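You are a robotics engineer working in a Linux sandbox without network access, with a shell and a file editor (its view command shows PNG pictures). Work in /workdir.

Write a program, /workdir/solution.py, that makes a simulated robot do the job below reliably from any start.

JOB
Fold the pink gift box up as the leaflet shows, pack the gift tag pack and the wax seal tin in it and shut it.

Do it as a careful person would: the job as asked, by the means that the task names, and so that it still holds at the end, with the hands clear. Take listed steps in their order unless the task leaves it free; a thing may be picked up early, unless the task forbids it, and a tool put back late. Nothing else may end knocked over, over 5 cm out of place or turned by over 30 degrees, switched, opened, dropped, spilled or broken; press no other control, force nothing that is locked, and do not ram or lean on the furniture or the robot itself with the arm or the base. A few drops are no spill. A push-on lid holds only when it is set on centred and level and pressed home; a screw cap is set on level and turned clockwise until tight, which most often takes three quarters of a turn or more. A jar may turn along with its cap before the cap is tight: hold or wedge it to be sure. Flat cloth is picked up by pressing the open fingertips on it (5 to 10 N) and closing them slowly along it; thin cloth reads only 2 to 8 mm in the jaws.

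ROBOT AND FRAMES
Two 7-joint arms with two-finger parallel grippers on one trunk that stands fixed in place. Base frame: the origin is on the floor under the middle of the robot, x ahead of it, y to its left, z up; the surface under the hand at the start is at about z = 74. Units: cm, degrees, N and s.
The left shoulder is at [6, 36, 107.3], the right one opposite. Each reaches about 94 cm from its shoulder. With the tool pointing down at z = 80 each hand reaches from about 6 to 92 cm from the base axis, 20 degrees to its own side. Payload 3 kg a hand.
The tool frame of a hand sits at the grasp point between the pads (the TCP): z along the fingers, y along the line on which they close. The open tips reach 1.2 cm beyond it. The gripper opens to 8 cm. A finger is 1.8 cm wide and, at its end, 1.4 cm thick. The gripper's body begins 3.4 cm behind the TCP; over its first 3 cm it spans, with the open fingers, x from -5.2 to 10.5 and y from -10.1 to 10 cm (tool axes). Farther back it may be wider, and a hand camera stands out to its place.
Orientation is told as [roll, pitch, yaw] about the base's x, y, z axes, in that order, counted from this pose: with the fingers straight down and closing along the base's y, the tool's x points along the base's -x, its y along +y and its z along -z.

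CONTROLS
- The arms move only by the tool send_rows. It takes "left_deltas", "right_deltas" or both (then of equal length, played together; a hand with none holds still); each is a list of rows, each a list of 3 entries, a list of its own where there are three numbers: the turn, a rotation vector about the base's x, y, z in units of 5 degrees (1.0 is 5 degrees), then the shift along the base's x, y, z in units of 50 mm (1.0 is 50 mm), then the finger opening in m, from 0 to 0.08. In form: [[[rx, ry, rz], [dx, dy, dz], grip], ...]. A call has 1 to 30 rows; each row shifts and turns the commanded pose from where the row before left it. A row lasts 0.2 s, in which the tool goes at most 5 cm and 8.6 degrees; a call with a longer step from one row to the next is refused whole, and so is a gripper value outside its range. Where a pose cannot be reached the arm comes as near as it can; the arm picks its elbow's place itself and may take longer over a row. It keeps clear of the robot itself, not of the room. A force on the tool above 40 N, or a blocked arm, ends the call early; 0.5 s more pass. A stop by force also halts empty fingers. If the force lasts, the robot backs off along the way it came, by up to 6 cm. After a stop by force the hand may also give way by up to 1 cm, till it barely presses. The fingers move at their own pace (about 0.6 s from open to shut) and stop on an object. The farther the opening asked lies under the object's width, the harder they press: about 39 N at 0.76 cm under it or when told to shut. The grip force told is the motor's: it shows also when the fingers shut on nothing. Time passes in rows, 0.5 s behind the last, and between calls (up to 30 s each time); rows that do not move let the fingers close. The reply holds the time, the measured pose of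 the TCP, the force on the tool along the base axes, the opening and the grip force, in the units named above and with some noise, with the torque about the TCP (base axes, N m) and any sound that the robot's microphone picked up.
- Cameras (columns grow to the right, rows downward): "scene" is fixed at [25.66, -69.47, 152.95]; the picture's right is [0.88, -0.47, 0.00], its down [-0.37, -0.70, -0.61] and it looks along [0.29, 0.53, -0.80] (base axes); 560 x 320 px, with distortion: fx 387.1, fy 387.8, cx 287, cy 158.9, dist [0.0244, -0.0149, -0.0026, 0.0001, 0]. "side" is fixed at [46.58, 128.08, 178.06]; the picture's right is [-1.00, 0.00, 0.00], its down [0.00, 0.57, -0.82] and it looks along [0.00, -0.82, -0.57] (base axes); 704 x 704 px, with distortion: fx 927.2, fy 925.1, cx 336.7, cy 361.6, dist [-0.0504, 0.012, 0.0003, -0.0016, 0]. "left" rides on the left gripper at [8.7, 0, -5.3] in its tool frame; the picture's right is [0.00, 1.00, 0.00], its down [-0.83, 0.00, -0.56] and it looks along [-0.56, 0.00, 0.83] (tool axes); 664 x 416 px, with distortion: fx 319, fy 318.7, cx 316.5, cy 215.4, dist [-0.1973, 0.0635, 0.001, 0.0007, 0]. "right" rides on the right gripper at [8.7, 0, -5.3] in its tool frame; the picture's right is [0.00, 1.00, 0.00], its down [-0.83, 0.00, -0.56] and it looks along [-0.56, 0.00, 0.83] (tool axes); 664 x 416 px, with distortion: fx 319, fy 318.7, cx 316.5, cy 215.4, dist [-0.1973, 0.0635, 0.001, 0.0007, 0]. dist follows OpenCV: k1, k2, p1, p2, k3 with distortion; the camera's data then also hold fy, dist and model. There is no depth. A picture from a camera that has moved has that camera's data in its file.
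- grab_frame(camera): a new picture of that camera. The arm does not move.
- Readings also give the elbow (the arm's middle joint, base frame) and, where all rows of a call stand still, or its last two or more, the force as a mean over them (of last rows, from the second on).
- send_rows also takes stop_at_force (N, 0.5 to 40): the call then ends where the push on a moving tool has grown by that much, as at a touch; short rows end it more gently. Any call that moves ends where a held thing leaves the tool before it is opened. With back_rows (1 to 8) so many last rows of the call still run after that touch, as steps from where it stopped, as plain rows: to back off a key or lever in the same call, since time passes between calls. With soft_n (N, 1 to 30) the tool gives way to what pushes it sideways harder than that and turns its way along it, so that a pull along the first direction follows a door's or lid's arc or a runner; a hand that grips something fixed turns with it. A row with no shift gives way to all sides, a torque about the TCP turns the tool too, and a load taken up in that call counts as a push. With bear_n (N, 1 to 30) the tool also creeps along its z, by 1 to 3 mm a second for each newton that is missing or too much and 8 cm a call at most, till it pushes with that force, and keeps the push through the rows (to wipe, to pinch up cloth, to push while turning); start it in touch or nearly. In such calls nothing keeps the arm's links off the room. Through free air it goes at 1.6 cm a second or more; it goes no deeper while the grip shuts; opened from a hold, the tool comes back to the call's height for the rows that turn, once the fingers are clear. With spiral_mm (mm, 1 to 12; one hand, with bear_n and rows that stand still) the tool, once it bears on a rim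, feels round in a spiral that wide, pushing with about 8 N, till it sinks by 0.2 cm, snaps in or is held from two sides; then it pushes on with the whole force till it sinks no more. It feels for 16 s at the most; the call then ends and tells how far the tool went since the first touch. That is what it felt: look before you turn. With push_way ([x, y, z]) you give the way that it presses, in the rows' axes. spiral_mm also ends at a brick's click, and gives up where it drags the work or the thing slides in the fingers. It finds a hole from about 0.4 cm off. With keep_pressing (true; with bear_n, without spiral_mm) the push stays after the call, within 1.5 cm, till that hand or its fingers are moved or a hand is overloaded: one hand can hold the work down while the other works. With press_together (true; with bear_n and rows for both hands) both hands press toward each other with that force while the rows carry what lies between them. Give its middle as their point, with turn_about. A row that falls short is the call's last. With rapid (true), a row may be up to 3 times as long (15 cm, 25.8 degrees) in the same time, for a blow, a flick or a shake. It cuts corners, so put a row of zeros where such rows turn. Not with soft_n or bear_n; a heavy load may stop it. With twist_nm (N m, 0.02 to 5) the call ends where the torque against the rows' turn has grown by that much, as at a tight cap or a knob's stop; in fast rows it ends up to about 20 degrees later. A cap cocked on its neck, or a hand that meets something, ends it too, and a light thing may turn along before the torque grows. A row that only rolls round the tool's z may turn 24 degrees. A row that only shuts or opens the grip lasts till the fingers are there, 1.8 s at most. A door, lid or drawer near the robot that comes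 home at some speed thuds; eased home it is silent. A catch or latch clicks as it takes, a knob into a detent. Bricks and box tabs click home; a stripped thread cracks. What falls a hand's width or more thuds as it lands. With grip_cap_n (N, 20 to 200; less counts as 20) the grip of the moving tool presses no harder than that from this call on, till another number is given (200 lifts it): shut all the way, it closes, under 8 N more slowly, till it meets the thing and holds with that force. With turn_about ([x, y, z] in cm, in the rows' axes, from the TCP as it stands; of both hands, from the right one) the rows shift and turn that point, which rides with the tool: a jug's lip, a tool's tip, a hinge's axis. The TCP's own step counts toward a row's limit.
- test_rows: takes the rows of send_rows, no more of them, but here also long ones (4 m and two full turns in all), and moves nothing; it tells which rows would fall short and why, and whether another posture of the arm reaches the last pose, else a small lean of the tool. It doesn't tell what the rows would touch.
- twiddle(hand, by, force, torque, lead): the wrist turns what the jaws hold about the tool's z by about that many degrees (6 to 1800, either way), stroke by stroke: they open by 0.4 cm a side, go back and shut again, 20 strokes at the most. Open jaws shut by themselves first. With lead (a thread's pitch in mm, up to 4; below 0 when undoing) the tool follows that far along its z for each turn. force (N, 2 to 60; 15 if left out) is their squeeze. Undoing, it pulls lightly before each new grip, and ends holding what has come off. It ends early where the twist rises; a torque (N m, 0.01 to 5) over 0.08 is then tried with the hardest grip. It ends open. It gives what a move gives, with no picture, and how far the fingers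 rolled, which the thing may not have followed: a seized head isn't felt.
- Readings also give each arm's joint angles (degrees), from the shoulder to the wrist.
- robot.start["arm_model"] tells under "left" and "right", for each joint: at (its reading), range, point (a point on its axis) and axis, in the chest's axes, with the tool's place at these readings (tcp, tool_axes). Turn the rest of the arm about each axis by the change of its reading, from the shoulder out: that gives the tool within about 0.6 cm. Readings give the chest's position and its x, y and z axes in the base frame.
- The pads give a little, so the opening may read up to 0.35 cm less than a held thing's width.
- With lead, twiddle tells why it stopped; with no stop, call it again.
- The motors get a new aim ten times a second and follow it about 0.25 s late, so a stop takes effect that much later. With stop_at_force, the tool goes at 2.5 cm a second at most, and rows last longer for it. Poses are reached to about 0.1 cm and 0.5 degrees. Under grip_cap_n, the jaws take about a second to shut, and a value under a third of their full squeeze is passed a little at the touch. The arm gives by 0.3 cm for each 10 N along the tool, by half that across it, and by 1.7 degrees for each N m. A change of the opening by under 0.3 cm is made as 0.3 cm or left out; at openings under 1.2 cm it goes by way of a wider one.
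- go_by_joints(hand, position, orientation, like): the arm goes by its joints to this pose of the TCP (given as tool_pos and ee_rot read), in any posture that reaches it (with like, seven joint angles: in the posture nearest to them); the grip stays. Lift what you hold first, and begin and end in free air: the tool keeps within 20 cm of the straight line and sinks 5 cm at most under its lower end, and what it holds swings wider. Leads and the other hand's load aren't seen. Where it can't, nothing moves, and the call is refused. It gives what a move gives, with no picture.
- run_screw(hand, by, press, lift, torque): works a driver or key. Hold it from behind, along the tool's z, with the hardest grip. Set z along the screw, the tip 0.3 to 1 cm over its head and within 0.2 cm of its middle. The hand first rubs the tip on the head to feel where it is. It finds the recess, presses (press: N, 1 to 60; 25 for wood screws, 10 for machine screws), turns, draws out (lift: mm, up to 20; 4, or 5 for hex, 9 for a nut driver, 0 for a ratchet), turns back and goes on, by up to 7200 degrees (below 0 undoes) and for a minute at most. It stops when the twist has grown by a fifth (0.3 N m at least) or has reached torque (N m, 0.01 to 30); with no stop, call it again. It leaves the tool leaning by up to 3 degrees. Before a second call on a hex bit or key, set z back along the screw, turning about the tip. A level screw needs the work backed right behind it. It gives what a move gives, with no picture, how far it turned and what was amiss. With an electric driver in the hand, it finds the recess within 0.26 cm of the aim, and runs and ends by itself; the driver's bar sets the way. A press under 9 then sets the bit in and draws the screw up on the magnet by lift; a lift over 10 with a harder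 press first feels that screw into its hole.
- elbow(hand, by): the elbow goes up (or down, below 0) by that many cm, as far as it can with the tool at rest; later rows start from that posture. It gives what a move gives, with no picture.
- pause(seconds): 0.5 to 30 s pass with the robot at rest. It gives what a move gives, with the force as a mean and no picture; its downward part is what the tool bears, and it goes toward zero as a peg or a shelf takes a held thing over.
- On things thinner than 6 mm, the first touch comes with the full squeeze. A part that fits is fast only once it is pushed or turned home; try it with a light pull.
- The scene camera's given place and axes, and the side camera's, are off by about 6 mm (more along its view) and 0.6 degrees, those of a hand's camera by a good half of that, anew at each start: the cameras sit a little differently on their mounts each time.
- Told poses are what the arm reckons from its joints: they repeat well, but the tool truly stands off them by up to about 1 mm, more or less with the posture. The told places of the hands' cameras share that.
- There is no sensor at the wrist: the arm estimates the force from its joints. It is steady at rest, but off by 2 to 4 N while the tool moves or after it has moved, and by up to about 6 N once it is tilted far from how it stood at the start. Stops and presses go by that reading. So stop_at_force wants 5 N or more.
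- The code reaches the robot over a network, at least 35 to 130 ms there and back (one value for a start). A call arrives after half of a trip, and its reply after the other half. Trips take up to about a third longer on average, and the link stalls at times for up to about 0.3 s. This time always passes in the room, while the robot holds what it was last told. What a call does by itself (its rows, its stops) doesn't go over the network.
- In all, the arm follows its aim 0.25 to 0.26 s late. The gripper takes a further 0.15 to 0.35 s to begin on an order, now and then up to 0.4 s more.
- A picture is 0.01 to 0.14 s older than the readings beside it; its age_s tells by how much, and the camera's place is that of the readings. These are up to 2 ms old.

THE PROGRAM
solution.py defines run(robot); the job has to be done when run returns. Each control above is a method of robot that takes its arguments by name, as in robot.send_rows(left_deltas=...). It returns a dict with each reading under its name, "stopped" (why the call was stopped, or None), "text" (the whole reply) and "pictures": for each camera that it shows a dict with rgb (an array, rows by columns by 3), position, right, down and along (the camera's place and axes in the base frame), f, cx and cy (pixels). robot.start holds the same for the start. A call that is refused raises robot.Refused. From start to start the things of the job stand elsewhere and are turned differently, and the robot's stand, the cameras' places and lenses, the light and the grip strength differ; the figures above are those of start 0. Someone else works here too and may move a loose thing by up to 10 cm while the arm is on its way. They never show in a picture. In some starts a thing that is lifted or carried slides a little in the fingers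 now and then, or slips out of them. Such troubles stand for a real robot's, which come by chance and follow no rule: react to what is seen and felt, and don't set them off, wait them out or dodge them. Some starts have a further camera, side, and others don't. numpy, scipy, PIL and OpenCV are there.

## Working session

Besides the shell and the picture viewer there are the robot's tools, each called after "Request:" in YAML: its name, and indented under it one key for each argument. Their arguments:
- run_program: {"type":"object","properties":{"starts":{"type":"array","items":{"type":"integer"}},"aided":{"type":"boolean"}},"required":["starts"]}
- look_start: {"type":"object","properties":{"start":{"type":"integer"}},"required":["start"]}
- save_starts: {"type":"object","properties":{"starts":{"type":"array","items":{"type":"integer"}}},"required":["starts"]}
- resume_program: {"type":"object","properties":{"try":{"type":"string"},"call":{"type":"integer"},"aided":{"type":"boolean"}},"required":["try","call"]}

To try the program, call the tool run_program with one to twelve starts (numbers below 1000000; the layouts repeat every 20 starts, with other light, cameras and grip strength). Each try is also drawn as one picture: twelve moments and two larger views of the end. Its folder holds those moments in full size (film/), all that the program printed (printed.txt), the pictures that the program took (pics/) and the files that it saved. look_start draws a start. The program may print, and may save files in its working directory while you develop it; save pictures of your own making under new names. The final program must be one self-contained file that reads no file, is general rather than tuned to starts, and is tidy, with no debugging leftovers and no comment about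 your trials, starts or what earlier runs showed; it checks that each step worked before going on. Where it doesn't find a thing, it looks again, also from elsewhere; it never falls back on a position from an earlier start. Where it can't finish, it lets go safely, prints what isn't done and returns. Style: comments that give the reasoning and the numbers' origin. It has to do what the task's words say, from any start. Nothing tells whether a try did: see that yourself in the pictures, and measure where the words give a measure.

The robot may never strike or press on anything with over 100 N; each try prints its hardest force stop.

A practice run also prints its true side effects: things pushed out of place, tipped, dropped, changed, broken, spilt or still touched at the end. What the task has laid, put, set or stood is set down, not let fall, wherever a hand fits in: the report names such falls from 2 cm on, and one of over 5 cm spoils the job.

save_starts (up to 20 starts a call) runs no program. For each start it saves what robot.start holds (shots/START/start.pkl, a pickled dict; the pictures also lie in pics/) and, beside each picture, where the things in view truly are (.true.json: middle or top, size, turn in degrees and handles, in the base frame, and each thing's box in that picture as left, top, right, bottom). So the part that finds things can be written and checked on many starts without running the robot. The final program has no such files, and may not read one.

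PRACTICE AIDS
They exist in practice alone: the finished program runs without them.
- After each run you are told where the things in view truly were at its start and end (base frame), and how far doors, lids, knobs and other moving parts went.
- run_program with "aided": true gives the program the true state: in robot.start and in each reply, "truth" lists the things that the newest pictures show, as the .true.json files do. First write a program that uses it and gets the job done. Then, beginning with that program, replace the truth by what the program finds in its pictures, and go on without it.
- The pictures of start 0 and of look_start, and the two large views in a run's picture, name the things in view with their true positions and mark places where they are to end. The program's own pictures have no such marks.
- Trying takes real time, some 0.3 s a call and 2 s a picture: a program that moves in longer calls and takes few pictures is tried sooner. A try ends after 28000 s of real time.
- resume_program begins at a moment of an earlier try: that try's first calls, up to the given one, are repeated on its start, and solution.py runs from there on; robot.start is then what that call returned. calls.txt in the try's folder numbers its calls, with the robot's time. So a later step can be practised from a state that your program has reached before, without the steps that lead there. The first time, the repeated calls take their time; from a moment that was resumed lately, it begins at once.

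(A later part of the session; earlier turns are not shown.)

Request:
resume_program:
  try: "019_start4"
  call: 16
  aided: true

```text
start 4: the program ran to its end; ended at 47 s after 24 calls; force stops 0; side effects: none; picture: runs/020_start4/film.png
truly, at the start (base frame, cm): pink gift box middle [47.8, -7.8, 74.1], turned -180.0 degrees; gift tag pack middle [37.2, 15.1, 74.8], turned -24.0 degrees; pink gift box inside top [47.8, -8.0, 74.3], turned -180.0 degrees; wax seal tin middle [51.5, 15.2, 74.8], turned -75.0 degrees; pink gift box back wall middle [47.8, -17.6, 74.1], turned to -0.0 degrees (shut 90.0, open 0.0); pink gift box lid middle [47.9, -26.9, 74.1], turned to 0.0 degrees (shut 90.0, open 0.0); pink gift box left back ear middle [58.1, -17.5, 74.1], turned to 0.0 degrees (shut 90.0, open 0.0); pink gift box left lid wing middle [57.2, -27.1, 74.1], turned to 0.0 degrees (shut 90.0, open 0.0); pink gift box right back ear middle [37.5, -17.6, 74.1], turned to 0.0 degrees (shut 90.0, open 0.0); pink gift box right lid wing middle [38.6, -27.3, 74.1], turned to 0.0 degrees (shut 90.0, open 0.0); pink gift box lid flap middle [48.0, -35.8, 74.1], turned to 0.0 degrees (shut 90.0, open 0.0); pink gift box left side middle [58.1, -7.7, 74.1], turned to 0.0 degrees (shut 90.0, open 0.0); pink gift box right side middle [37.4, -7.9, 74.1], turned to 0.0 degrees (shut 90.0, open 0.0); pink gift box front wall middle [47.7, 2.0, 74.1], turned to -0.0 degrees (shut 90.0, open 0.0); pink gift box left front ear middle [58.0, 2.3, 74.1], turned to -0.0 degrees (shut 90.0, open 0.0); pink gift box wall top middle [47.7, 4.5, 74.1], turned to -0.0 degrees (shut 90.0, open 0.0)
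truly, at the end (base frame, cm): pink gift box middle [47.8, -7.8, 74.1], turned -180.0 degrees; gift tag pack middle [44.0, 40.0, 74.8], turned 90.0 degrees; pink gift box inside top [47.8, -8.0, 74.3], turned -180.0 degrees; wax seal tin middle [55.0, 38.0, 74.8], turned -75.0 degrees; pink gift box left side middle [58.1, -7.7, 74.1], turned to 0.0 degrees (shut 90.0, open 0.0); pink gift box left front ear middle [58.0, 2.3, 74.1], turned to -0.0 degrees (shut 90.0, open 0.0); pink gift box right back ear middle [37.5, -17.6, 74.1], turned to 0.0 degrees (shut 90.0, open 0.0); pink gift box front wall middle [47.7, 2.0, 74.1], turned to -0.0 degrees (shut 90.0, open 0.0); pink gift box wall top middle [47.7, 4.5, 74.1], turned to -0.0 degrees (shut 90.0, open 0.0); pink gift box right side middle [37.4, -7.9, 74.1], turned to 0.0 degrees (shut 90.0, open 0.0); pink gift box inner wall middle [47.6, 7.0, 74.1], turned to 0.0 degrees (shut 90.0, open 0.0); pink gift box left back ear middle [58.1, -17.5, 74.1], turned to 0.0 degrees (shut 90.0, open 0.0); pink gift box right lid wing middle [38.6, -27.3, 74.1], turned to 0.0 degrees (shut 90.0, open 0.0); pink gift box back wall middle [47.8, -17.6, 74.1], turned to -0.0 degrees (shut 90.0, open 0.0); iron type holder middle [69.0, 9.0, 75.0], turned -90.0 degrees; pink gift box lid middle [47.9, -26.9, 74.1], turned to 0.0 degrees (shut 90.0, open 0.0)
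truly, parts that move: pink gift box back wall turns from 90 (shut) to 0 (open) degrees: -0 at the start, -0 to -0 on the way, -0 at the end; pink gift box lid turns from 90 (shut) to 0 (open) degrees: 0 at the start, 0 to 0 on the way, 0 at the end; pink gift box left back ear turns from 90 (shut) to 0 (open) degrees: 0 at the start, 0 to 0 on the way, 0 at the end; pink gift box left lid wing turns from 90 (shut) to 0 (open) degrees: 0 at the start, 0 to 0 on the way, 0 at the end; pink gift box right back ear turns from 90 (shut) to 0 (open) degrees: 0 at the start, 0 to 0 on the way, 0 at the end; pink gift box right lid wing turns from 90 (shut) to 0 (open) degrees: 0 at the start, 0 to 0 on the way, 0 at the end; pink gift box lid flap turns from 90 (shut) to 0 (open) degrees: 0 at the start, 0 to 0 on the way, 0 at the end; pink gift box left side turns from 90 (shut) to 0 (open) degrees: 0 at the start, 0 to 0 on the way, 0 at the end
[1|34.5] s3  {} [47.8, -7.8, 74.1] -180.0 
[4|37.3] a0 [ 0.8 -1.2 -1.4] {} [47.8, -7.8, 74.1] -180.0 
[6|38.2] a15 [-0.3 -1.3 -1.6] {} [47.8, -7.8, 74.1] -180.0 
[8|39.2] a30 [ 1.3 -1.6 -2.3] {} [47.8, -7.8, 74.1] -180.0 
[10|40.1] a45 [ 0.1 -0.7 -3.1] {} [47.8, -7.8, 74.1] -180.0 
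[12|41.2] a60 [ 0.9 -0.9 -2. ] {} [47.8, -7.8, 74.1] -180.0 
[14|42.1] a75 [ 1.4 -0.8 -2.5] {} [47.8, -7.8, 74.1] -180.0 
[16|43.1] a90 [ 1.7 -1.  -0.3] {} [47.8, -7.8, 74.1] -180.0 
[18|44.0] a105 [ 0.6  0.1 -0.7] {} [47.8, -7.8, 74.1] -180.0 
[20|45.0] a120 [ 1.1  0.  -1.9] {} [47.8, -7.8, 74.1] -180.0 
[22|45.9] a135 [ 0.2  0.  -0.7] {} [47.8, -7.8, 74.1] -180.0 
[24|46.9] a150 [ 1.1  0.3 -2.2] {} [47.8, -7.8, 74.1] -180.0
```

```bash
cd /workdir && ls && cat mk.sh && cat src/rig.py && cat src/fold.py && cat src/dbg.py && cat src/e1.py
```

```text
e.py
fake.py
jl.py
kin.py
lib0.py
lib1.py
lib2.py
mk.sh
pics
runs
shots
solution.py
src
start0
tmp
vis.py
cat src/rig.py kin.py src/dbg.py src/fold.py "$@" > solution.py
import numpy as np, cv2, pickle
from collections import namedtuple
from scipy.spatial.transform import Rotation

HANDS = ("left", "right")
TABLE = 74.0
DOWN = np.diag([-1.0, 1.0, -1.0])
TIP = 1.25
FINGER = 1.35
Pose = namedtuple("Pose", "pos rot grip")
np.set_printoptions(precision=2, suppress=True)

def turn(axis, degrees):
    return Rotation.from_euler(axis, degrees, degrees=True).as_matrix()
def sin(a): return np.sin(np.radians(a))
def cos(a): return np.cos(np.radians(a))
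def vec(*a): return np.array(a, float)

class Rig:
    def __init__(self, robot):
        self.robot, self.reply = robot, robot.start
        self.told = {h: self.measured(h)._replace(grip=min(8.0, self.reply[h + "_opening"])) for h in HANDS}

    def measured(self, hand):
        rot = Rotation.from_euler("xyz", self.reply[hand + "_ee_rot"], degrees=True).as_matrix() @ DOWN
        return Pose(np.array(self.reply[hand + "_tool_pos"]), rot, self.reply[hand + "_opening"])

    def force(self, hand):
        return np.array(self.reply[hand + "_contact_force"])

    def resync(self, hand):
        self.told[hand] = self.measured(hand)._replace(grip=self.told[hand].grip)

    def play(self, paths, step=4.8, **options):
        rows = {h: [] for h in paths}
        for k in range(max(map(len, paths.values()))):
            legs = {}
            for h, path in paths.items():
                old, new = self.told[h], path[min(k, len(path) - 1)]
                new = Pose(*(o if n is None else n for o, n in zip(old, new)))
                legs[h] = (Rotation.from_matrix(new.rot @ old.rot.T).as_rotvec(degrees=True), new.pos - old.pos)
                self.told[h] = new
            n = int(np.ceil(max(max(np.linalg.norm(r) / 8.4, np.linalg.norm(d) / step, 1) for r, d in legs.values())))
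            for h, (r, d) in legs.items():
                rows[h] += [[(r / n / 5).tolist(), (d / n / 5).tolist(), float(self.told[h].grip) / 100]] * n
        for i in range(0, max(map(len, rows.values())), 30):
            self.reply = self.robot.send_rows(**{h + "_deltas": r[i:i + 30] for h, r in rows.items()}, **options)
            if self.reply["stopped"]:
                if "as was asked" not in self.reply["stopped"]: print("  STOP", self.reply["stopped"][:150])
                for h in paths:
                    self.resync(h)
                return False
        for h in paths:
            e = np.linalg.norm(self.measured(h).pos - self.told[h].pos)
            if e > 1 and "bear_n" not in options: print("  SHORT", self.robot.n, h, round(e, 1), [l for l in self.reply["text"].split("\n") if not l.startswith(("left_", "right_", "time", "chest"))])
        return True

    def move(self, hand, *path, **options):
        return self.play({hand: path}, **options)

    def shift(self, hand, by, **options):
        return self.move(hand, Pose(self.told[hand].pos + by, None, None), **options)

    def grip(self, hand, opening, **options):
        return self.move(hand, Pose(None, None, opening), **options)

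    def wait(self, seconds):
        self.reply = self.robot.pause(seconds=seconds)

    def by_joints(self, hand, pose, like):
        rpy = Rotation.from_matrix(pose.rot @ DOWN).as_euler("xyz", degrees=True)
        self.reply = self.robot.go_by_joints(hand=hand, position=pose.pos.tolist(), orientation=rpy.tolist(), like=list(map(float, like)))
        self.resync(hand)

class Frame:
    def __init__(self, x, y, yaw, mirrored=False):
        self.origin, self.yaw = vec(x, y, TABLE), yaw
        self.flip = np.diag([1.0, -1.0 if mirrored else 1.0, 1.0])
        self.axes = turn("z", yaw) @ self.flip
        self.front, self.back = HANDS[::-1] if mirrored else HANDS

    def world(self, point):
        return self.origin + np.asarray(point, float) @ self.axes.T

    def local(self, point):
        return (point - self.origin) @ self.axes

    def pose(self, point, rot, grip=None, at=(0, 0, TIP)):
        return Pose(self.world(np.asarray(point, float) - rot @ at), self.axes @ rot @ self.flip, grip)
TO_FRONT = turn("z", -90) @ DOWN
TO_BACK = turn("z", 90) @ DOWN
UP = vec(0, 0, 1)

def hold(rig, box, hand, u, v, rot, force=27):
    rig.move(hand, box.pose((u, v, 6), rot, 7), box.pose((u, v, 2.2), rot), box.pose((u, v, 1.2), rot), box.pose((u, v, 0.8), rot))
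    rig.move(hand, *[Pose(None, None, None)] * 5, bear_n=force, keep_pressing=True, push_way=[0, 0, -1])
    rig.resync(hand)
    print('hold', rig.force(hand))

class Flap:
    def __init__(self, box, hinge, out, length, rot):
        self.box, self.hinge, self.out, self.length, self.rot = box, vec(*hinge, 0), vec(*out, 0), length, rot
        self.side = -np.sign(rot[:, 1] @ self.out)
    def at(self, d, h, grip=0.0, rot=None):
        return self.box.pose(self.hinge + d * self.out + h * UP, self.rot if rot is None else rot, grip, (0, self.side * (FINGER + grip / 2), TIP))
    def edge(self, a, push, below=0.0, **kw):
        return self.at(self.length * cos(a) + 0.15 * sin(a) - push, max(0, self.length * sin(a) - below), **kw)
    def face(self, a, r, **kw):
        return self.at(r * cos(a) + 0.15 * sin(a), 0.15 + r * sin(a) - 0.15 * cos(a), **kw)

def raise_edge(rig, hand, flap, angles, push=0.65):
    d = flap.length + 0.7
    rig.move(hand, flap.at(d, 6), flap.at(d, 2), flap.at(d, 1), flap.at(d, 0.45))
    rig.shift(hand, -UP, stop_at_force=5, step=0.15)
    rig.told[hand] = rig.told[hand]._replace(pos=rig.told[hand].pos)
    rig.shift(hand, 0.05 * UP)
    out = flap.box.axes @ flap.out
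    rig.shift(hand, -1.5 * out, stop_at_force=5, step=0.1)
    off = (rig.told[hand].pos - flap.edge(0, 0).pos) @ out + 0.08
    print('edge off', round(off, 2), 'h', round(rig.told[hand].pos[2] - 75.25, 2))
    flap.hinge = flap.hinge + off * flap.out
    rig.move(hand, *[flap.edge(a, k * push) for a, k in zip(angles, [.45, .7, .85] + [1] * 20)])

def fold_side(rig, box, s):
    hand = box.back
    hold(rig, box, box.front, -2.2 * s, 4.0, turn("x", -7) @ TO_FRONT)
    flap = Flap(box, (8.15 * s, -6.2), (s, 0), 4.35, TO_BACK)
    raise_edge(rig, hand, flap, (0, 2, 5, 10, 15, 20, 25, 30, 35))
    arc = [flap.edge(a, .15, .8) for a in range(13, 91, 11)] + [flap.face(a, 3.2) for a in (100, 112, 124, 136, 146)]
    rig.move(hand, flap.at(5.2, 2.5), flap.at(5.2, 1), flap.at(5.2, .4), *arc)
    rig.wait(4)
    st(rig, f'side{s}', hand, hand)
    rig.move(hand, flap.face(120, 3.4), flap.face(90, 3.4), flap.at(2.0, 3.3), flap.at(2.0, 6))

def fold_ear(rig, box, hand, s, e, side_u):
    rot = TO_FRONT if e > 0 else TO_BACK
    def at(a, h=2.3, gap=0.0, r=3.4):
        stand = 0.15 + gap + 0.675 * abs(cos(a)) + 0.9 * abs(sin(a))
        u = side_u - r * sin(a) + stand * cos(a) + 0.675 + 2.25
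        v = 7.33 + r * cos(a) + stand * sin(a)
        return box.pose((s * u, e * v, h), rot, 4.5)
    arc = [at(a) for a in range(0, 151, 15)]
    pinch = box.pose((s * 8.25, e * 4.6, 2.3), rot, 0.7)
    rig.move(hand, at(0, 6.5, 1.5), at(0, 2.3, 1.5), *arc, pinch._replace(grip=None))
    rig.grip(hand, 0.7)
    rig.wait(2)
    st(rig, f'ear{s}{e}', hand, hand)
    rig.grip(hand, 4.5)
    rig.move(hand, at(150), at(120), at(90), at(75), at(75, 6.5))
class Log:
    def __init__(s,robot): s._r=robot; s.start=robot.start; s.Refused=robot.Refused; s.n=0; s.f=open('joints.txt','w')
    def __getattr__(s,k):
        f=getattr(s._r,k)
        def g(**kw):
            r=f(**kw); s.n+=1
            if 'left_joint angles' in r and 'right_joint angles' in r:
                jl,jr=r['left_joint angles'],r['right_joint angles']
                s.f.write(f"{s.n} {k} {r['time_s']} {jl} {jr} {gap(jl,jr,r['left_opening'],r['right_opening'])} F {r['left_contact_force']} {r['right_contact_force']} op {r['left_opening']} {r['right_opening']}\n"); s.f.flush()
                snd=[l for l in r.get('text','').split('\n') if 'sound' in l.lower() or 'click' in l.lower() or 'heard' in l.lower()]
                if snd: print('   SOUND',s.n,snd)
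            return r
        return g
TR={}; LAST={}; FAKE=False
def st(rig,n,cam='side',h=None):
    r=rig.robot.grab_frame(camera=cam)
    T={t['name'].replace('pink gift box ',''):t for t in r.get('truth',[])}; TR.update(T); LAST.clear(); LAST.update(T); b=T.get('pink gift box',{})
    if cam in r.get('pictures',{}):
        p=r['pictures'][cam]; pickle.dump(p,open(n+'.pkl','wb')); cv2.imwrite(n+'.png',p['rgb'][:,:,::-1])
    print(f'[{rig.robot.n}|{rig.reply["time_s"]}]',n,(rig.force(h) if h else ''),{k.replace('left ','L').replace('right ','R'):t['now'] for k,t in T.items() if 'now' in t and (abs(t['now'])>1)},b.get('centre'),b.get('yaw'),b.get('tilt') or '')
    return T
PIV={'back wall':(0,-7.65),'front wall':(0,7.65),'left side':(8.15,0),'right side':(-8.15,0)}
def truth_frame(T=None,fake=(43,3,0)):
    if FAKE: return Frame(*fake)
    T=T or LAST; b=T['pink gift box']; yaw=b['yaw']-180
    ax=[np.degrees(np.arctan2(*(np.array(T[k]['axis'][:2])[::-1]))) for k in T if 'axis' in T[k] and abs(T[k]['axis'][2])<.02]
    d=[(a-yaw+45)%90-45 for a in ax]; d=[x for x in d if abs(x)<1.2]
    if d: yaw+=np.mean(d)/2
    return Frame(b['centre'][0],b['centre'][1],(yaw+180)%360-180)
def run(robot):
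    rig=Rig(Log(robot))
    st(rig,'s3'); box=truth_frame(); s=e=1; rot=TO_FRONT; side_u=8.75; hand='left'
    def at(a, h=2.3, gap=0.0, r=3.4):
        stand = 0.15 + gap + 0.675 * abs(cos(a)) + 0.9 * abs(sin(a))
        u = side_u - r * sin(a) + stand * cos(a) + 0.675 + 2.25
        v = 7.33 + r * cos(a) + stand * sin(a)
        return box.pose((s * u, e * v, h), rot, 4.5)
    rig.move(hand, at(0, 6.5, 1.5), at(0, 2.3, 1.5))
    for a in range(0,151,15):
        ok=rig.move(hand,at(a)); st(rig,f'a{a}',hand,hand)
        if not ok: break
```

```bash
cd /workdir && cat kin.py && cat fake.py && cat jl.py && cat vis.py && ls runs && tail -30 runs/019_start4/calls.txt
```

```text
import numpy as np
from scipy.spatial.transform import Rotation as Rot
DH=[(0,33.3,0),(0,0,-90),(0,31.6,90),(8.25,0,90),(-8.25,38.4,-90),(0,0,90),(8.8,0,90)]
MIR=np.diag([1.,-1,1])
QLO=np.array([-164,-99,-164,6,-164,-33,-209.]); QHI=np.array([164,99,164,174,164,179,119.])
def frames(r):
    q=np.radians([r[0],r[1],r[2],-r[3],r[4],180-r[5],r[6]+45])
    T=np.eye(4); T[:3,3]=[6,-36,74]; out=[]
    for (a,d,al),t in zip(DH,q):
        ca,sa,c,s=np.cos(np.radians(al)),np.sin(np.radians(al)),np.cos(t),np.sin(t)
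        T=T@np.array([[c,-s,0,a],[s*ca,c*ca,-sa,-d*sa],[s*sa,c*sa,ca,d*ca],[0,0,0,1]]); out.append(T)
    c,s=np.cos(np.radians(135)),np.sin(np.radians(135))
    out.append(T@np.array([[c,-s,0,0],[s,c,0,0],[0,0,1,20.7],[0,0,0,1]]))
    return out
SG=np.array([1,1,1,-1,1,-1,1.])
def ik(h,p,R,r,it=40):
    p=np.array(p,float)
    if h=='left': p=MIR@p; R=MIR@R@MIR
    r=np.array(r,float)
    for _ in range(it):
        F=frames(r); T=F[-1]
        e=np.r_[p-T[:3,3],20*Rot.from_matrix(R@T[:3,:3].T).as_rotvec()]
        if np.linalg.norm(e)<.02: break
        J=np.array([np.r_[np.cross(f[:3,2],T[:3,3]-f[:3,3]),20*f[:3,2]]*s for f,s in zip(F,SG)]).T
        e*=min(1,6/np.linalg.norm(e))
        W=np.array([1,1,.1,1,1,1,1]); r=np.clip(r+np.degrees(W*(J.T@np.linalg.solve((J*W)@J.T+.5*np.eye(6),e))),QLO,QHI)
    return r,np.linalg.norm(e)
def line(a,b,r,n): return [(*p,r) for p in np.linspace(a,b,n)]
SPH={2:line((0,0,-10),(0,0,-6),6,2)+line((8.25,2,0),(8.25,6,0),5.6,2)+[(4,3,-3,6)],
   3:line((0,0,2),(0,0,6),5.6,2)+line((-8.25,6,0),(-8.25,9.5,0),6,2)+[(-4,3,3,6)],
   4:line((0,0,-23),(0,3,-18),5.5,2)+line((0,7,-14),(0,9.5,-5),3.6,4)+[(0,4,0,5.4),(0,8,0,5)],
   5:[(0,0,0,5.2),(4.4,0,0.5,5)]+line((8.8,-1,0),(8.8,4,0),4.6,3),
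   6:[(0,0,6.5,4.6),(3.5,3.5,8,2.5),(5.5,5.5,8.5,2.2)],
   7:line((0,-8,-5.7),(0,8,-5.7),2.5,7)+line((0,-8,-8),(0,8,-8),2.5,7)+[(-3.7,0,-5.5,2.3),(-3.7,0,-7.3,2.3),(8.9,0,-6.2,2.5),(4,0,-8.3,1),(6,0,-7.5,1)]}
def spheres(h,r,g=0):
    F=frames(r); out=[]; names=[]
    for k,L in SPH.items():
        if k==7: L=L+[(0,s*(g/2+.7),.4,1.2) for s in(-1,1)]+[(0,s*(g/2+1.6),-1.8,1.5) for s in(-1,1)]
        L=np.array(L); out.append(np.c_[L[:,:3]@F[k][:3,:3].T+F[k][:3,3],L[:,3]]); names+=[(k+1,i) for i in range(len(L))]
    S=np.vstack(out)
    if h=='left': S[:,1]*=-1
    return S,names
def gap(rl,rr,gl=0,gr=0):
    A,na=spheres('left',rl,gl); Bs,nb=spheres('right',rr,gr)
    D=np.linalg.norm(A[:,None,:3]-Bs[None,:,:3],axis=2)-A[:,None,3]-Bs[None,:,3]
    i,j=np.unravel_index(D.argmin(),D.shape); return round(float(D[i,j]),1),na[i],nb[j]
HOME=[10,0,5,130,0,48,12]
def check(pl,Rl,pr,Rr,gl=0,gr=0):
    rl,el=ik('left',pl,Rl,HOME,200); rr,er=ik('right',pr,Rr,HOME,200)
    return gap(rl,rr,gl,gr),rl.round(),rr.round(),round(el,2),round(er,2)
def swivel(q,F=None):
    F=F or frames(q); S=F[1][:3,3]; E=F[3][:3,3]; W=F[4][:3,3]; a=(W-S)/np.linalg.norm(W-S); up=np.array([0,0,1.])-a*a[2]; up/=np.linalg.norm(up)
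    e=E-S; return np.degrees(np.arctan2(e@np.cross(a,up),e@up))
def iks(h,p,R,r,sw,it=40):
    p=np.array(p,float)
    if h=='left': p=MIR@p; R=MIR@R@MIR
    r=np.array(r,float)
    for _ in range(it):
        F=frames(r); T=F[-1]; s0=swivel(r,F)
        e=np.r_[p-T[:3,3],20*Rot.from_matrix(R@T[:3,:3].T).as_rotvec(),.02*(sw-s0)]
        if np.linalg.norm(e)<.02: break
        J=np.array([np.r_[np.cross(f[:3,2],T[:3,3]-f[:3,3]),20*f[:3,2]]*s for f,s in zip(F,SG)]).T
        J=np.vstack([J,[.02*(swivel(r+.1*np.eye(7)[i])-s0)/np.radians(.1) if i<4 else 0 for i in range(7)]])
        e*=min(1,6/np.linalg.norm(e))
        r=np.clip(r+np.degrees(J.T@np.linalg.solve(J@J.T+.05*np.eye(7),e)),QLO,QHI)
    return r,np.linalg.norm(e[:6])
"""Kinematic dry run: python fake.py [start | runfolder:call]; reports the least gap between the arms for each call."""
import sys,os,pickle,json,numpy as np
sys.path.insert(0,'/workdir')
import kin
from scipy.spatial.transform import Rotation as Rot
R0=np.diag([-1.,1,-1])
class Fake:
    class Refused(Exception): pass
    def __init__(s,start,joints=None):
        st=pickle.load(open(f'/workdir/shots/{start}/start.pkl','rb'))
        s.truth=json.load(open(f'/workdir/shots/{start}/pics/000_side.true.json'))['things']
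        s.q={h:np.array(joints[i] if joints else st[h+'_joint angles']) for i,h in enumerate(('left','right'))}; s.g={h:8. for h in s.q}; s.t=0; s.n=0; s.P={}
        for h in s.q:
            T=kin.frames(s.q[h])[-1]; M=kin.MIR if h=='left' else np.eye(3); s.P[h]=(M@T[:3,3],M@T[:3,:3]@M)
        s.sw={h:kin.swivel(s.q[h]) for h in s.q}; s.start=s.rep()
    def rep(s,stopped=None):
        d={'time_s':round(s.t,1),'stopped':stopped,'text':'','pictures':{},'truth':s.truth}
        for h in s.q:
            d[h+'_tool_pos']=list(s.P[h][0]); d[h+'_ee_rot']=list(Rot.from_matrix(s.P[h][1]@R0).as_euler('xyz',degrees=True))
            d[h+'_opening']=s.g[h]; d[h+'_contact_force']=[0,0,0]; d[h+'_joint angles']=[round(float(x),1) for x in s.q[h]]
        return d
    def send_rows(s,left_deltas=None,right_deltas=None,**kw):
        D={h:r for h,r in(('left',left_deltas),('right',right_deltas)) if r}; n=len(next(iter(D.values()))); assert n<=30; s.n+=1
        worst=(99,); err=0; stop=None
        for i in range(n):
            for h,r in D.items():
                assert np.linalg.norm(r[i][0])*5<=8.6 and np.linalg.norm(r[i][1])<=1 and 0<=r[i][2]<=.08
                p,R=s.P[h]; s.P[h]=(p+5*np.array(r[i][1]),Rot.from_rotvec(5*np.array(r[i][0]),degrees=True).as_matrix()@R); s.g[h]=r[i][2]*100
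                s.q[h],e=kin.iks(h,*s.P[h],s.q[h],s.sw[h]); err=max(err,e)
            worst=min(worst,kin.gap(s.q['left'],s.q['right'],s.g['left'],s.g['right'])); s.t+=.2
            if 'stop_at_force' in kw and i>=n*.45: stop='as was asked'; break
        if 'bear_n' in kw:
            for h in D: s.P[h][0][2]=min(s.P[h][0][2],75.6)
        s.t+=.6
        if worst[0]<2.5 or err>.1: print(f'      call {s.n} {list(D)} gap {worst} ikerr {err:.2f}')
        return s.rep(stop)
    def go_by_joints(s,hand,position,orientation,like):
        s.n+=1; s.P[hand]=(np.array(position),Rot.from_euler('xyz',orientation,degrees=True).as_matrix()@R0); s.q[hand],e=kin.ik(hand,*s.P[hand],like,200); s.t+=2; return s.rep()
    def elbow(s,hand,by):
        s.n+=1; z=kin.frames(s.q[hand])[3][2,3]+by
        while kin.frames(s.q[hand])[3][2,3]>z and s.sw[hand]<80:
            s.sw[hand]+=2; s.q[hand],e=kin.iks(hand,*s.P[hand],s.q[hand],s.sw[hand])
        print('swivel',hand,s.sw[hand]); s.t+=2; return s.rep()
    def pause(s,seconds): s.n+=1; s.t+=seconds; return s.rep()
    def grab_frame(s,camera): s.n+=1; return s.rep()
if __name__=='__main__':
    os.chdir('/workdir/tmp'); ns={}; exec(open('/workdir/solution.py').read(),ns)
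    ns['FAKE']=True
    J=json.loads(sys.argv[2]) if len(sys.argv)>2 else None
    f=Fake(int(sys.argv[1]),J); ns['run'](f); print('time',f.t)
import sys,re,json; sys.path.insert(0,'/workdir')
from kin import *
import glob
np.set_printoptions(precision=1,suppress=True)
f=glob.glob(f'/workdir/runs/{sys.argv[1]}*/joints.txt')[0]; a,b=int(sys.argv[2]),int(sys.argv[3])
for l in open(f):
    n=int(l.split()[0])
    if not a<=n<=b: continue
    m=re.findall(r'\[[^\]]*\]',l); ql,qr=json.loads(m[0]),json.loads(m[1])
    print(n,l.split()[2],'L',MIR@frames(ql)[-1][:3,3],round(swivel(ql)),m[2],'R',frames(qr)[-1][:3,3],round(swivel(qr)),m[3],re.findall(r'\] \((.*)\) F',l)[0],l.split('op')[-1].strip())
import numpy as np, cv2, pickle, json
def project(pic,P):
    P=np.asarray(P,float); d=P-np.asarray(pic['position'])
    z=d@np.asarray(pic['along']); x=d@np.asarray(pic['right'])/z; y=d@np.asarray(pic['down'])/z
    k1,k2,p1,p2,k3=pic.get('dist',[0]*5); r2=x*x+y*y; f=1+k1*r2+k2*r2*r2+k3*r2**3
    xd=x*f+2*p1*x*y+p2*(r2+2*x*x); yd=y*f+p1*(r2+2*y*y)+2*p2*x*y
    return np.stack([pic['f']*xd+pic['cx'],pic.get('fy',pic['f'])*yd+pic['cy']],-1)
def ortho(pic,c,yaw,xr,yr,z,res):
    # image columns along local y, rows along local x
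    xs=np.arange(xr[0],xr[1],res); ys=np.arange(yr[0],yr[1],res)
    Y,X=np.meshgrid(ys,xs); a=np.radians(yaw)
    P=np.stack([c[0]+X*np.cos(a)-Y*np.sin(a),c[1]+X*np.sin(a)+Y*np.cos(a),np.full_like(X,z)],-1)
    uv=project(pic,P).astype(np.float32)
    return cv2.remap(np.ascontiguousarray(pic['rgb'][:,:,::-1]),uv[...,0],uv[...,1],cv2.INTER_CUBIC)
def grid(im,xr,yr,res):
    im=im.copy()
    for x in range(int(np.ceil(xr[0])),int(xr[1])+1):
        r=int(round((x-xr[0])/res)); cv2.line(im,(0,r),(12,r),(0,0,0),1); cv2.putText(im,str(x),(14,r+4),0,.4,(0,0,0))
        for y in range(int(np.ceil(yr[0])),int(yr[1])+1): cv2.circle(im,(int(round((y-yr[0])/res)),r),1,(255,0,0),-1)
    for y in range(int(np.ceil(yr[0])),int(yr[1])+1):
        c=int(round((y-yr[0])/res)); cv2.line(im,(c,0),(c,12),(0,0,0),1); cv2.putText(im,str(y),(c-6,24),0,.4,(0,0,0))
    return im
002_start4
003_start4
004_start4
005_start4
006_start4
007_start4
008_start4
009_start4
010_start4
011_start4
012_start4
013_start4
014_start4
015_start4
016_start4
017_start4
018_start4
019_start4
020_start4
32 64.4 s send_rows
33 64.5 s grab_frame
34 66.4 s send_rows
35 68.0 s send_rows
36 69.4 s send_rows
37 71.3 s send_rows
38 72.1 s send_rows
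39 75.1 s send_rows
40 77.6 s send_rows
41 81.4 s send_rows
42 86.0 s pause
43 86.1 s grab_frame
44 87.5 s send_rows
45 89.1 s send_rows
46 89.2 s grab_frame
47 90.7 s send_rows
48 92.3 s send_rows
49 95.0 s send_rows
50 97.6 s send_rows
51 100.2 s pause
52 100.3 s grab_frame
53 101.6 s send_rows
54 103.5 s send_rows
55 108.7 s send_rows
56 111.6 s send_rows
57 114.2 s pause
58 114.3 s grab_frame
59 115.6 s send_rows
60 117.4 s send_rows
61 117.5 s grab_frame
```

Request:
resume_program:
  try: "019_start4"
  call: 48
  aided: true

```text
start 4: the program ran to its end; ended at 100 s after 16 calls; force stops 1, the hardest at 40 N; side effects: gift box is still touched; gift box left front ear is still touched; picture: runs/021_start4/film.png
truly, at the start (base frame, cm): pink gift box middle [47.8, -7.8, 74.1], turned -180.0 degrees; gift tag pack middle [37.2, 15.1, 74.8], turned -24.0 degrees; pink gift box inside top [47.8, -8.0, 74.3], turned -180.0 degrees; wax seal tin middle [51.5, 15.2, 74.8], turned -75.0 degrees; pink gift box back wall middle [47.8, -17.6, 74.1], turned to -0.0 degrees (shut 90.0, open 0.0); pink gift box lid middle [47.9, -26.9, 74.1], turned to 0.0 degrees (shut 90.0, open 0.0); pink gift box left back ear middle [58.1, -17.5, 74.1], turned to 0.0 degrees (shut 90.0, open 0.0); pink gift box left lid wing middle [57.2, -27.1, 74.1], turned to 0.0 degrees (shut 90.0, open 0.0); pink gift box right back ear middle [37.5, -17.6, 74.1], turned to 0.0 degrees (shut 90.0, open 0.0); pink gift box right lid wing middle [38.6, -27.3, 74.1], turned to 0.0 degrees (shut 90.0, open 0.0); pink gift box lid flap middle [48.0, -35.8, 74.1], turned to 0.0 degrees (shut 90.0, open 0.0); pink gift box left side middle [58.1, -7.7, 74.1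], turned to 0.0 degrees (shut 90.0, open 0.0); pink gift box right side middle [37.4, -7.9, 74.1], turned to 0.0 degrees (shut 90.0, open 0.0); pink gift box front wall middle [47.7, 2.0, 74.1], turned to -0.0 degrees (shut 90.0, open 0.0); pink gift box left front ear middle [58.0, 2.3, 74.1], turned to -0.0 degrees (shut 90.0, open 0.0); pink gift box wall top middle [47.7, 4.5, 74.1], turned to -0.0 degrees (shut 90.0, open 0.0)
truly, at the end (base frame, cm): pink gift box middle [42.5, 2.2, 74.1], turned -180.0 degrees; gift tag pack middle [44.0, 40.0, 74.8], turned 90.0 degrees; pink gift box inside top [42.5, 2.0, 74.3], turned -180.0 degrees; wax seal tin middle [55.0, 38.0, 74.8], turned -75.0 degrees; pink gift box left front ear middle [48.6, 11.1, 76.5], turned to 55.5 degrees (shut 90.0, open 0.0); pink gift box back wall middle [42.5, -7.6, 74.2], turned to 0.0 degrees (shut 90.0, open 0.0); pink gift box left side middle [50.8, 2.2, 76.3], turned to 84.7 degrees (shut 90.0, open 0.0); pink gift box left back ear middle [50.9, -7.5, 76.3], turned to -0.8 degrees (shut 90.0, open 0.0); pink gift box right side middle [33.9, 2.2, 76.3], turned to 79.0 degrees (shut 90.0, open 0.0); pink gift box front wall middle [42.5, 12.0, 74.2], turned to -0.0 degrees (shut 90.0, open 0.0); pink gift box wall top middle [42.4, 14.5, 74.2], turned to 1.2 degrees (shut 90.0, open 0.0); pink gift box right back ear middle [33.9, -7.6, 76.2], turned to -0.6 degrees (shut 90.0, open 0.0); pink gift box inner wall middle [42.4, 17.0, 74.2], turned to 0.0 degrees (shut 90.0, open 0.0); pink gift box lid middle [42.6, -16.9, 74.2], turned to -0.0 degrees (shut 90.0, open 0.0); pink gift box right front ear middle [33.9, 12.2, 76.3], turned to -0.6 degrees (shut 90.0, open 0.0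); iron type holder middle [69.0, 9.0, 75.0], turned -90.0 degrees
truly, parts that move: pink gift box back wall turns from 90 (shut) to 0 (open) degrees: -0 at the start, -0.1 to 0.9 on the way, 0 at the end; pink gift box lid turns from 90 (shut) to 0 (open) degrees: 0 at the start, -0.2 to 0 on the way, -0 at the end; pink gift box left back ear turns from 90 (shut) to 0 (open) degrees: 0 at the start, -5.5 to 0.1 on the way, -0.8 at the end; pink gift box left lid wing turns from 90 (shut) to 0 (open) degrees: 0 at the start, 0 to 0 on the way, 0 at the end; pink gift box right back ear turns from 90 (shut) to 0 (open) degrees: 0 at the start, -0.6 to 0 on the way, -0.6 at the end; pink gift box right lid wing turns from 90 (shut) to 0 (open) degrees: 0 at the start, 0 to 0 on the way, 0 at the end; pink gift box lid flap turns from 90 (shut) to 0 (open) degrees: 0 at the start, 0 to 0 on the way, 0 at the end; pink gift box left side turns from 90 (shut) to 0 (open) degrees: 0 at the start, 0 to 137 on the way, 84.7 at the end
[1|92.3] s3  {'Lside': 78.7, 'Rside': 79.0} [43.0, 2.8, 74.1] 179.0 
[4|94.3] a0 [ 0.4  1.3 -0.8] {'Lfront ear': 4.1, 'Lside': 79.9, 'Rside': 79.0} [43.0, 2.8, 74.1] 179.0 
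[6|95.2] a15 [ 0.9 -0.7  0.7] {'Lfront ear': 5.9, 'Lside': 89.5, 'Rside': 79.0} [43.0, 2.9, 74.1] 179.0 
[8|96.2] a30 [ 3.3  0.3 -0.5] {'Lfront ear': 18.4, 'Lside': 93.0, 'Rside': 79.0} [43.0, 2.9, 74.1] 179.0 
[10|97.1] a45 [ 6.4  1.4 -0.5] {'Lfront ear': 30.8, 'Lside': 94.1, 'Rside': 79.0} [43.0, 2.9, 74.1] 179.0 
[12|98.0] a60 [10.4  7.4  6.3] {'Lfront ear': 37.9, 'Lside': 95.8, 'Rside': 79.0, 'front wall': -2.2, 'wall top': 1.9} [43.0, 2.9, 74.2] 180.0 1
[14|99.0] a75 [14.  15.3 10.5] {'Lfront ear': 46.7, 'Lside': 95.3, 'Rside': 79.0, 'front wall': -3.0, 'wall top': 2.7} [42.9, 2.8, 74.2] 180.0 1
  STOP stopped in row 1 (left hand): the force on the tool passed its limit at 40 N (the readings are from after the stop); the commanded pose is now the mea
[16|100.1] a90 [ 1.8 -1.8 -0.9] {'Lfront ear': 55.5, 'Lside': 84.7, 'Rside': 79.0, 'wall top': 1.2} [42.5, 2.2, 74.1] -180.0
```

```bash
cd /workdir && cat runs/018_start4/solution.py | sed -n '/^def park/,$p'; ls start0/pics runs/019_start4 tmp | head -100
```

```text
def park(rig, name, width, to):
    t=TR[name]; p=vec(*t['centre'][:2],75.5); yaw=(t['yaw']+90+135)%180-135 if 'pack' in name else -45
    R=turn('z',yaw)@DOWN
    rig.move('left',Pose(p+8*UP,R,7.5),Pose(p+1.2*UP,R,None),Pose(p,R,None))
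    rig.grip('left',0,grip_cap_n=25)
    q=vec(*to,75.5); R2=turn('z',-45)@DOWN if 'tin' in name else DOWN
    rig.move('left',Pose(p+6*UP,R,None),Pose(q+6*UP,R2,None),Pose(q+1.2*UP,None,None),Pose(q+.05*UP,None,None))
    rig.grip('left',7.5); rig.shift('left',8*UP)
def run(robot):
    rig=Rig(Log(robot)); st(rig,'s0')
    rig.play({'left':[Pose(vec(48,20,90),turn('z',-45)@DOWN,None)],'right':[Pose(vec(48,-20,90),TO_BACK,0)]})
    rig.reply=rig.robot.elbow(hand='right',by=-5); rig.reply=rig.robot.elbow(hand='left',by=-5)
    park(rig,'gift tag pack',5.2,(44,40)); park(rig,'wax seal tin',4.8,(55,38))
    b=truth_frame(fake=(47.8,-7.8,0)); box=Frame(43,3,0)
    rig.play({'left':[b.pose((2,10,10),TO_FRONT,7)],'right':[b.pose((-14,-8,8),TO_BACK)]})
    fold_side(rig,b,-1)
    rig.play({'left':[b.pose((2,5,6),TO_FRONT),b.pose((2,25,10),TO_FRONT)],'right':[b.pose((-8.7,-5,6),TO_BACK,3.5)]})
    rig.move('right',b.pose((-8.7,-5,2.2),TO_BACK)); rig.grip('right',0,grip_cap_n=40)
    rig.move('right',box.pose((-8.15,-5,2.2),TO_BACK),step=2); rig.grip('right',3.5)
    rig.move('right',box.pose((-8.15,-5,6.5),TO_BACK),box.pose((14,-8,6.5),TO_BACK,0))
    st(rig,'s2'); box=truth_frame()
    fold_side(rig,box,1)
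    rig.play({'left':[box.pose((0,4,6.5),TO_FRONT),box.pose((12,11,6.5),TO_FRONT,4.5)],'right':[box.pose((10,-9,6.5),TO_BACK),box.pose((0,-5,6.5),TO_BACK,7)]})
    st(rig,'s3'); box=truth_frame()
    hold(rig,box,'right',0,-4.5,turn('x',7)@TO_BACK)
    fold_ear(rig,box,'left',1,1,8.85)
    fold_ear(rig,box,'left',-1,1,8.85)
    st(rig,'s4')
runs/019_start4:
calls.txt
ear-11.pkl
ear-11.png
ear11.pkl
ear11.png
film
film.png
joints.txt
pics
printed.txt
s2.pkl
s2.png
s3.pkl
s3.png
s4.pkl
s4.png
side1.pkl
side1.png
solution.py

start0/pics:
000_left.json
000_left.png
000_right.json
000_right.png
000_scene.json
000_scene.png
000_side.json
000_side.png

tmp:
g1.py
g2.py
joints.txt
l.png
m.py
o.png
o1.png
o2.png
o3.png
p.png
scenes0.png
scenes1.png
sw.py
```

```bash
cd /workdir/runs/021_start4 && python -c "
import cv2,numpy as np
ims=[cv2.imread(f'a{a}.png') for a in (0,30,45,60,75,90)]
ims=[i[230:480,130:480] for i in ims]
ims=[cv2.resize(i,None,fx=1.6,fy=1.6,interpolation=cv2.INTER_CUBIC) for i in ims]
print([i.shape for i in ims])
cv2.imwrite('/workdir/tmp/o.png',np.vstack([np.hstack(ims[:3]),np.hstack(ims[3:])]))
"
```

```text
[(298, 560, 3), (298, 560, 3), (298, 560, 3), (298, 560, 3), (298, 560, 3), (298, 560, 3)]
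```

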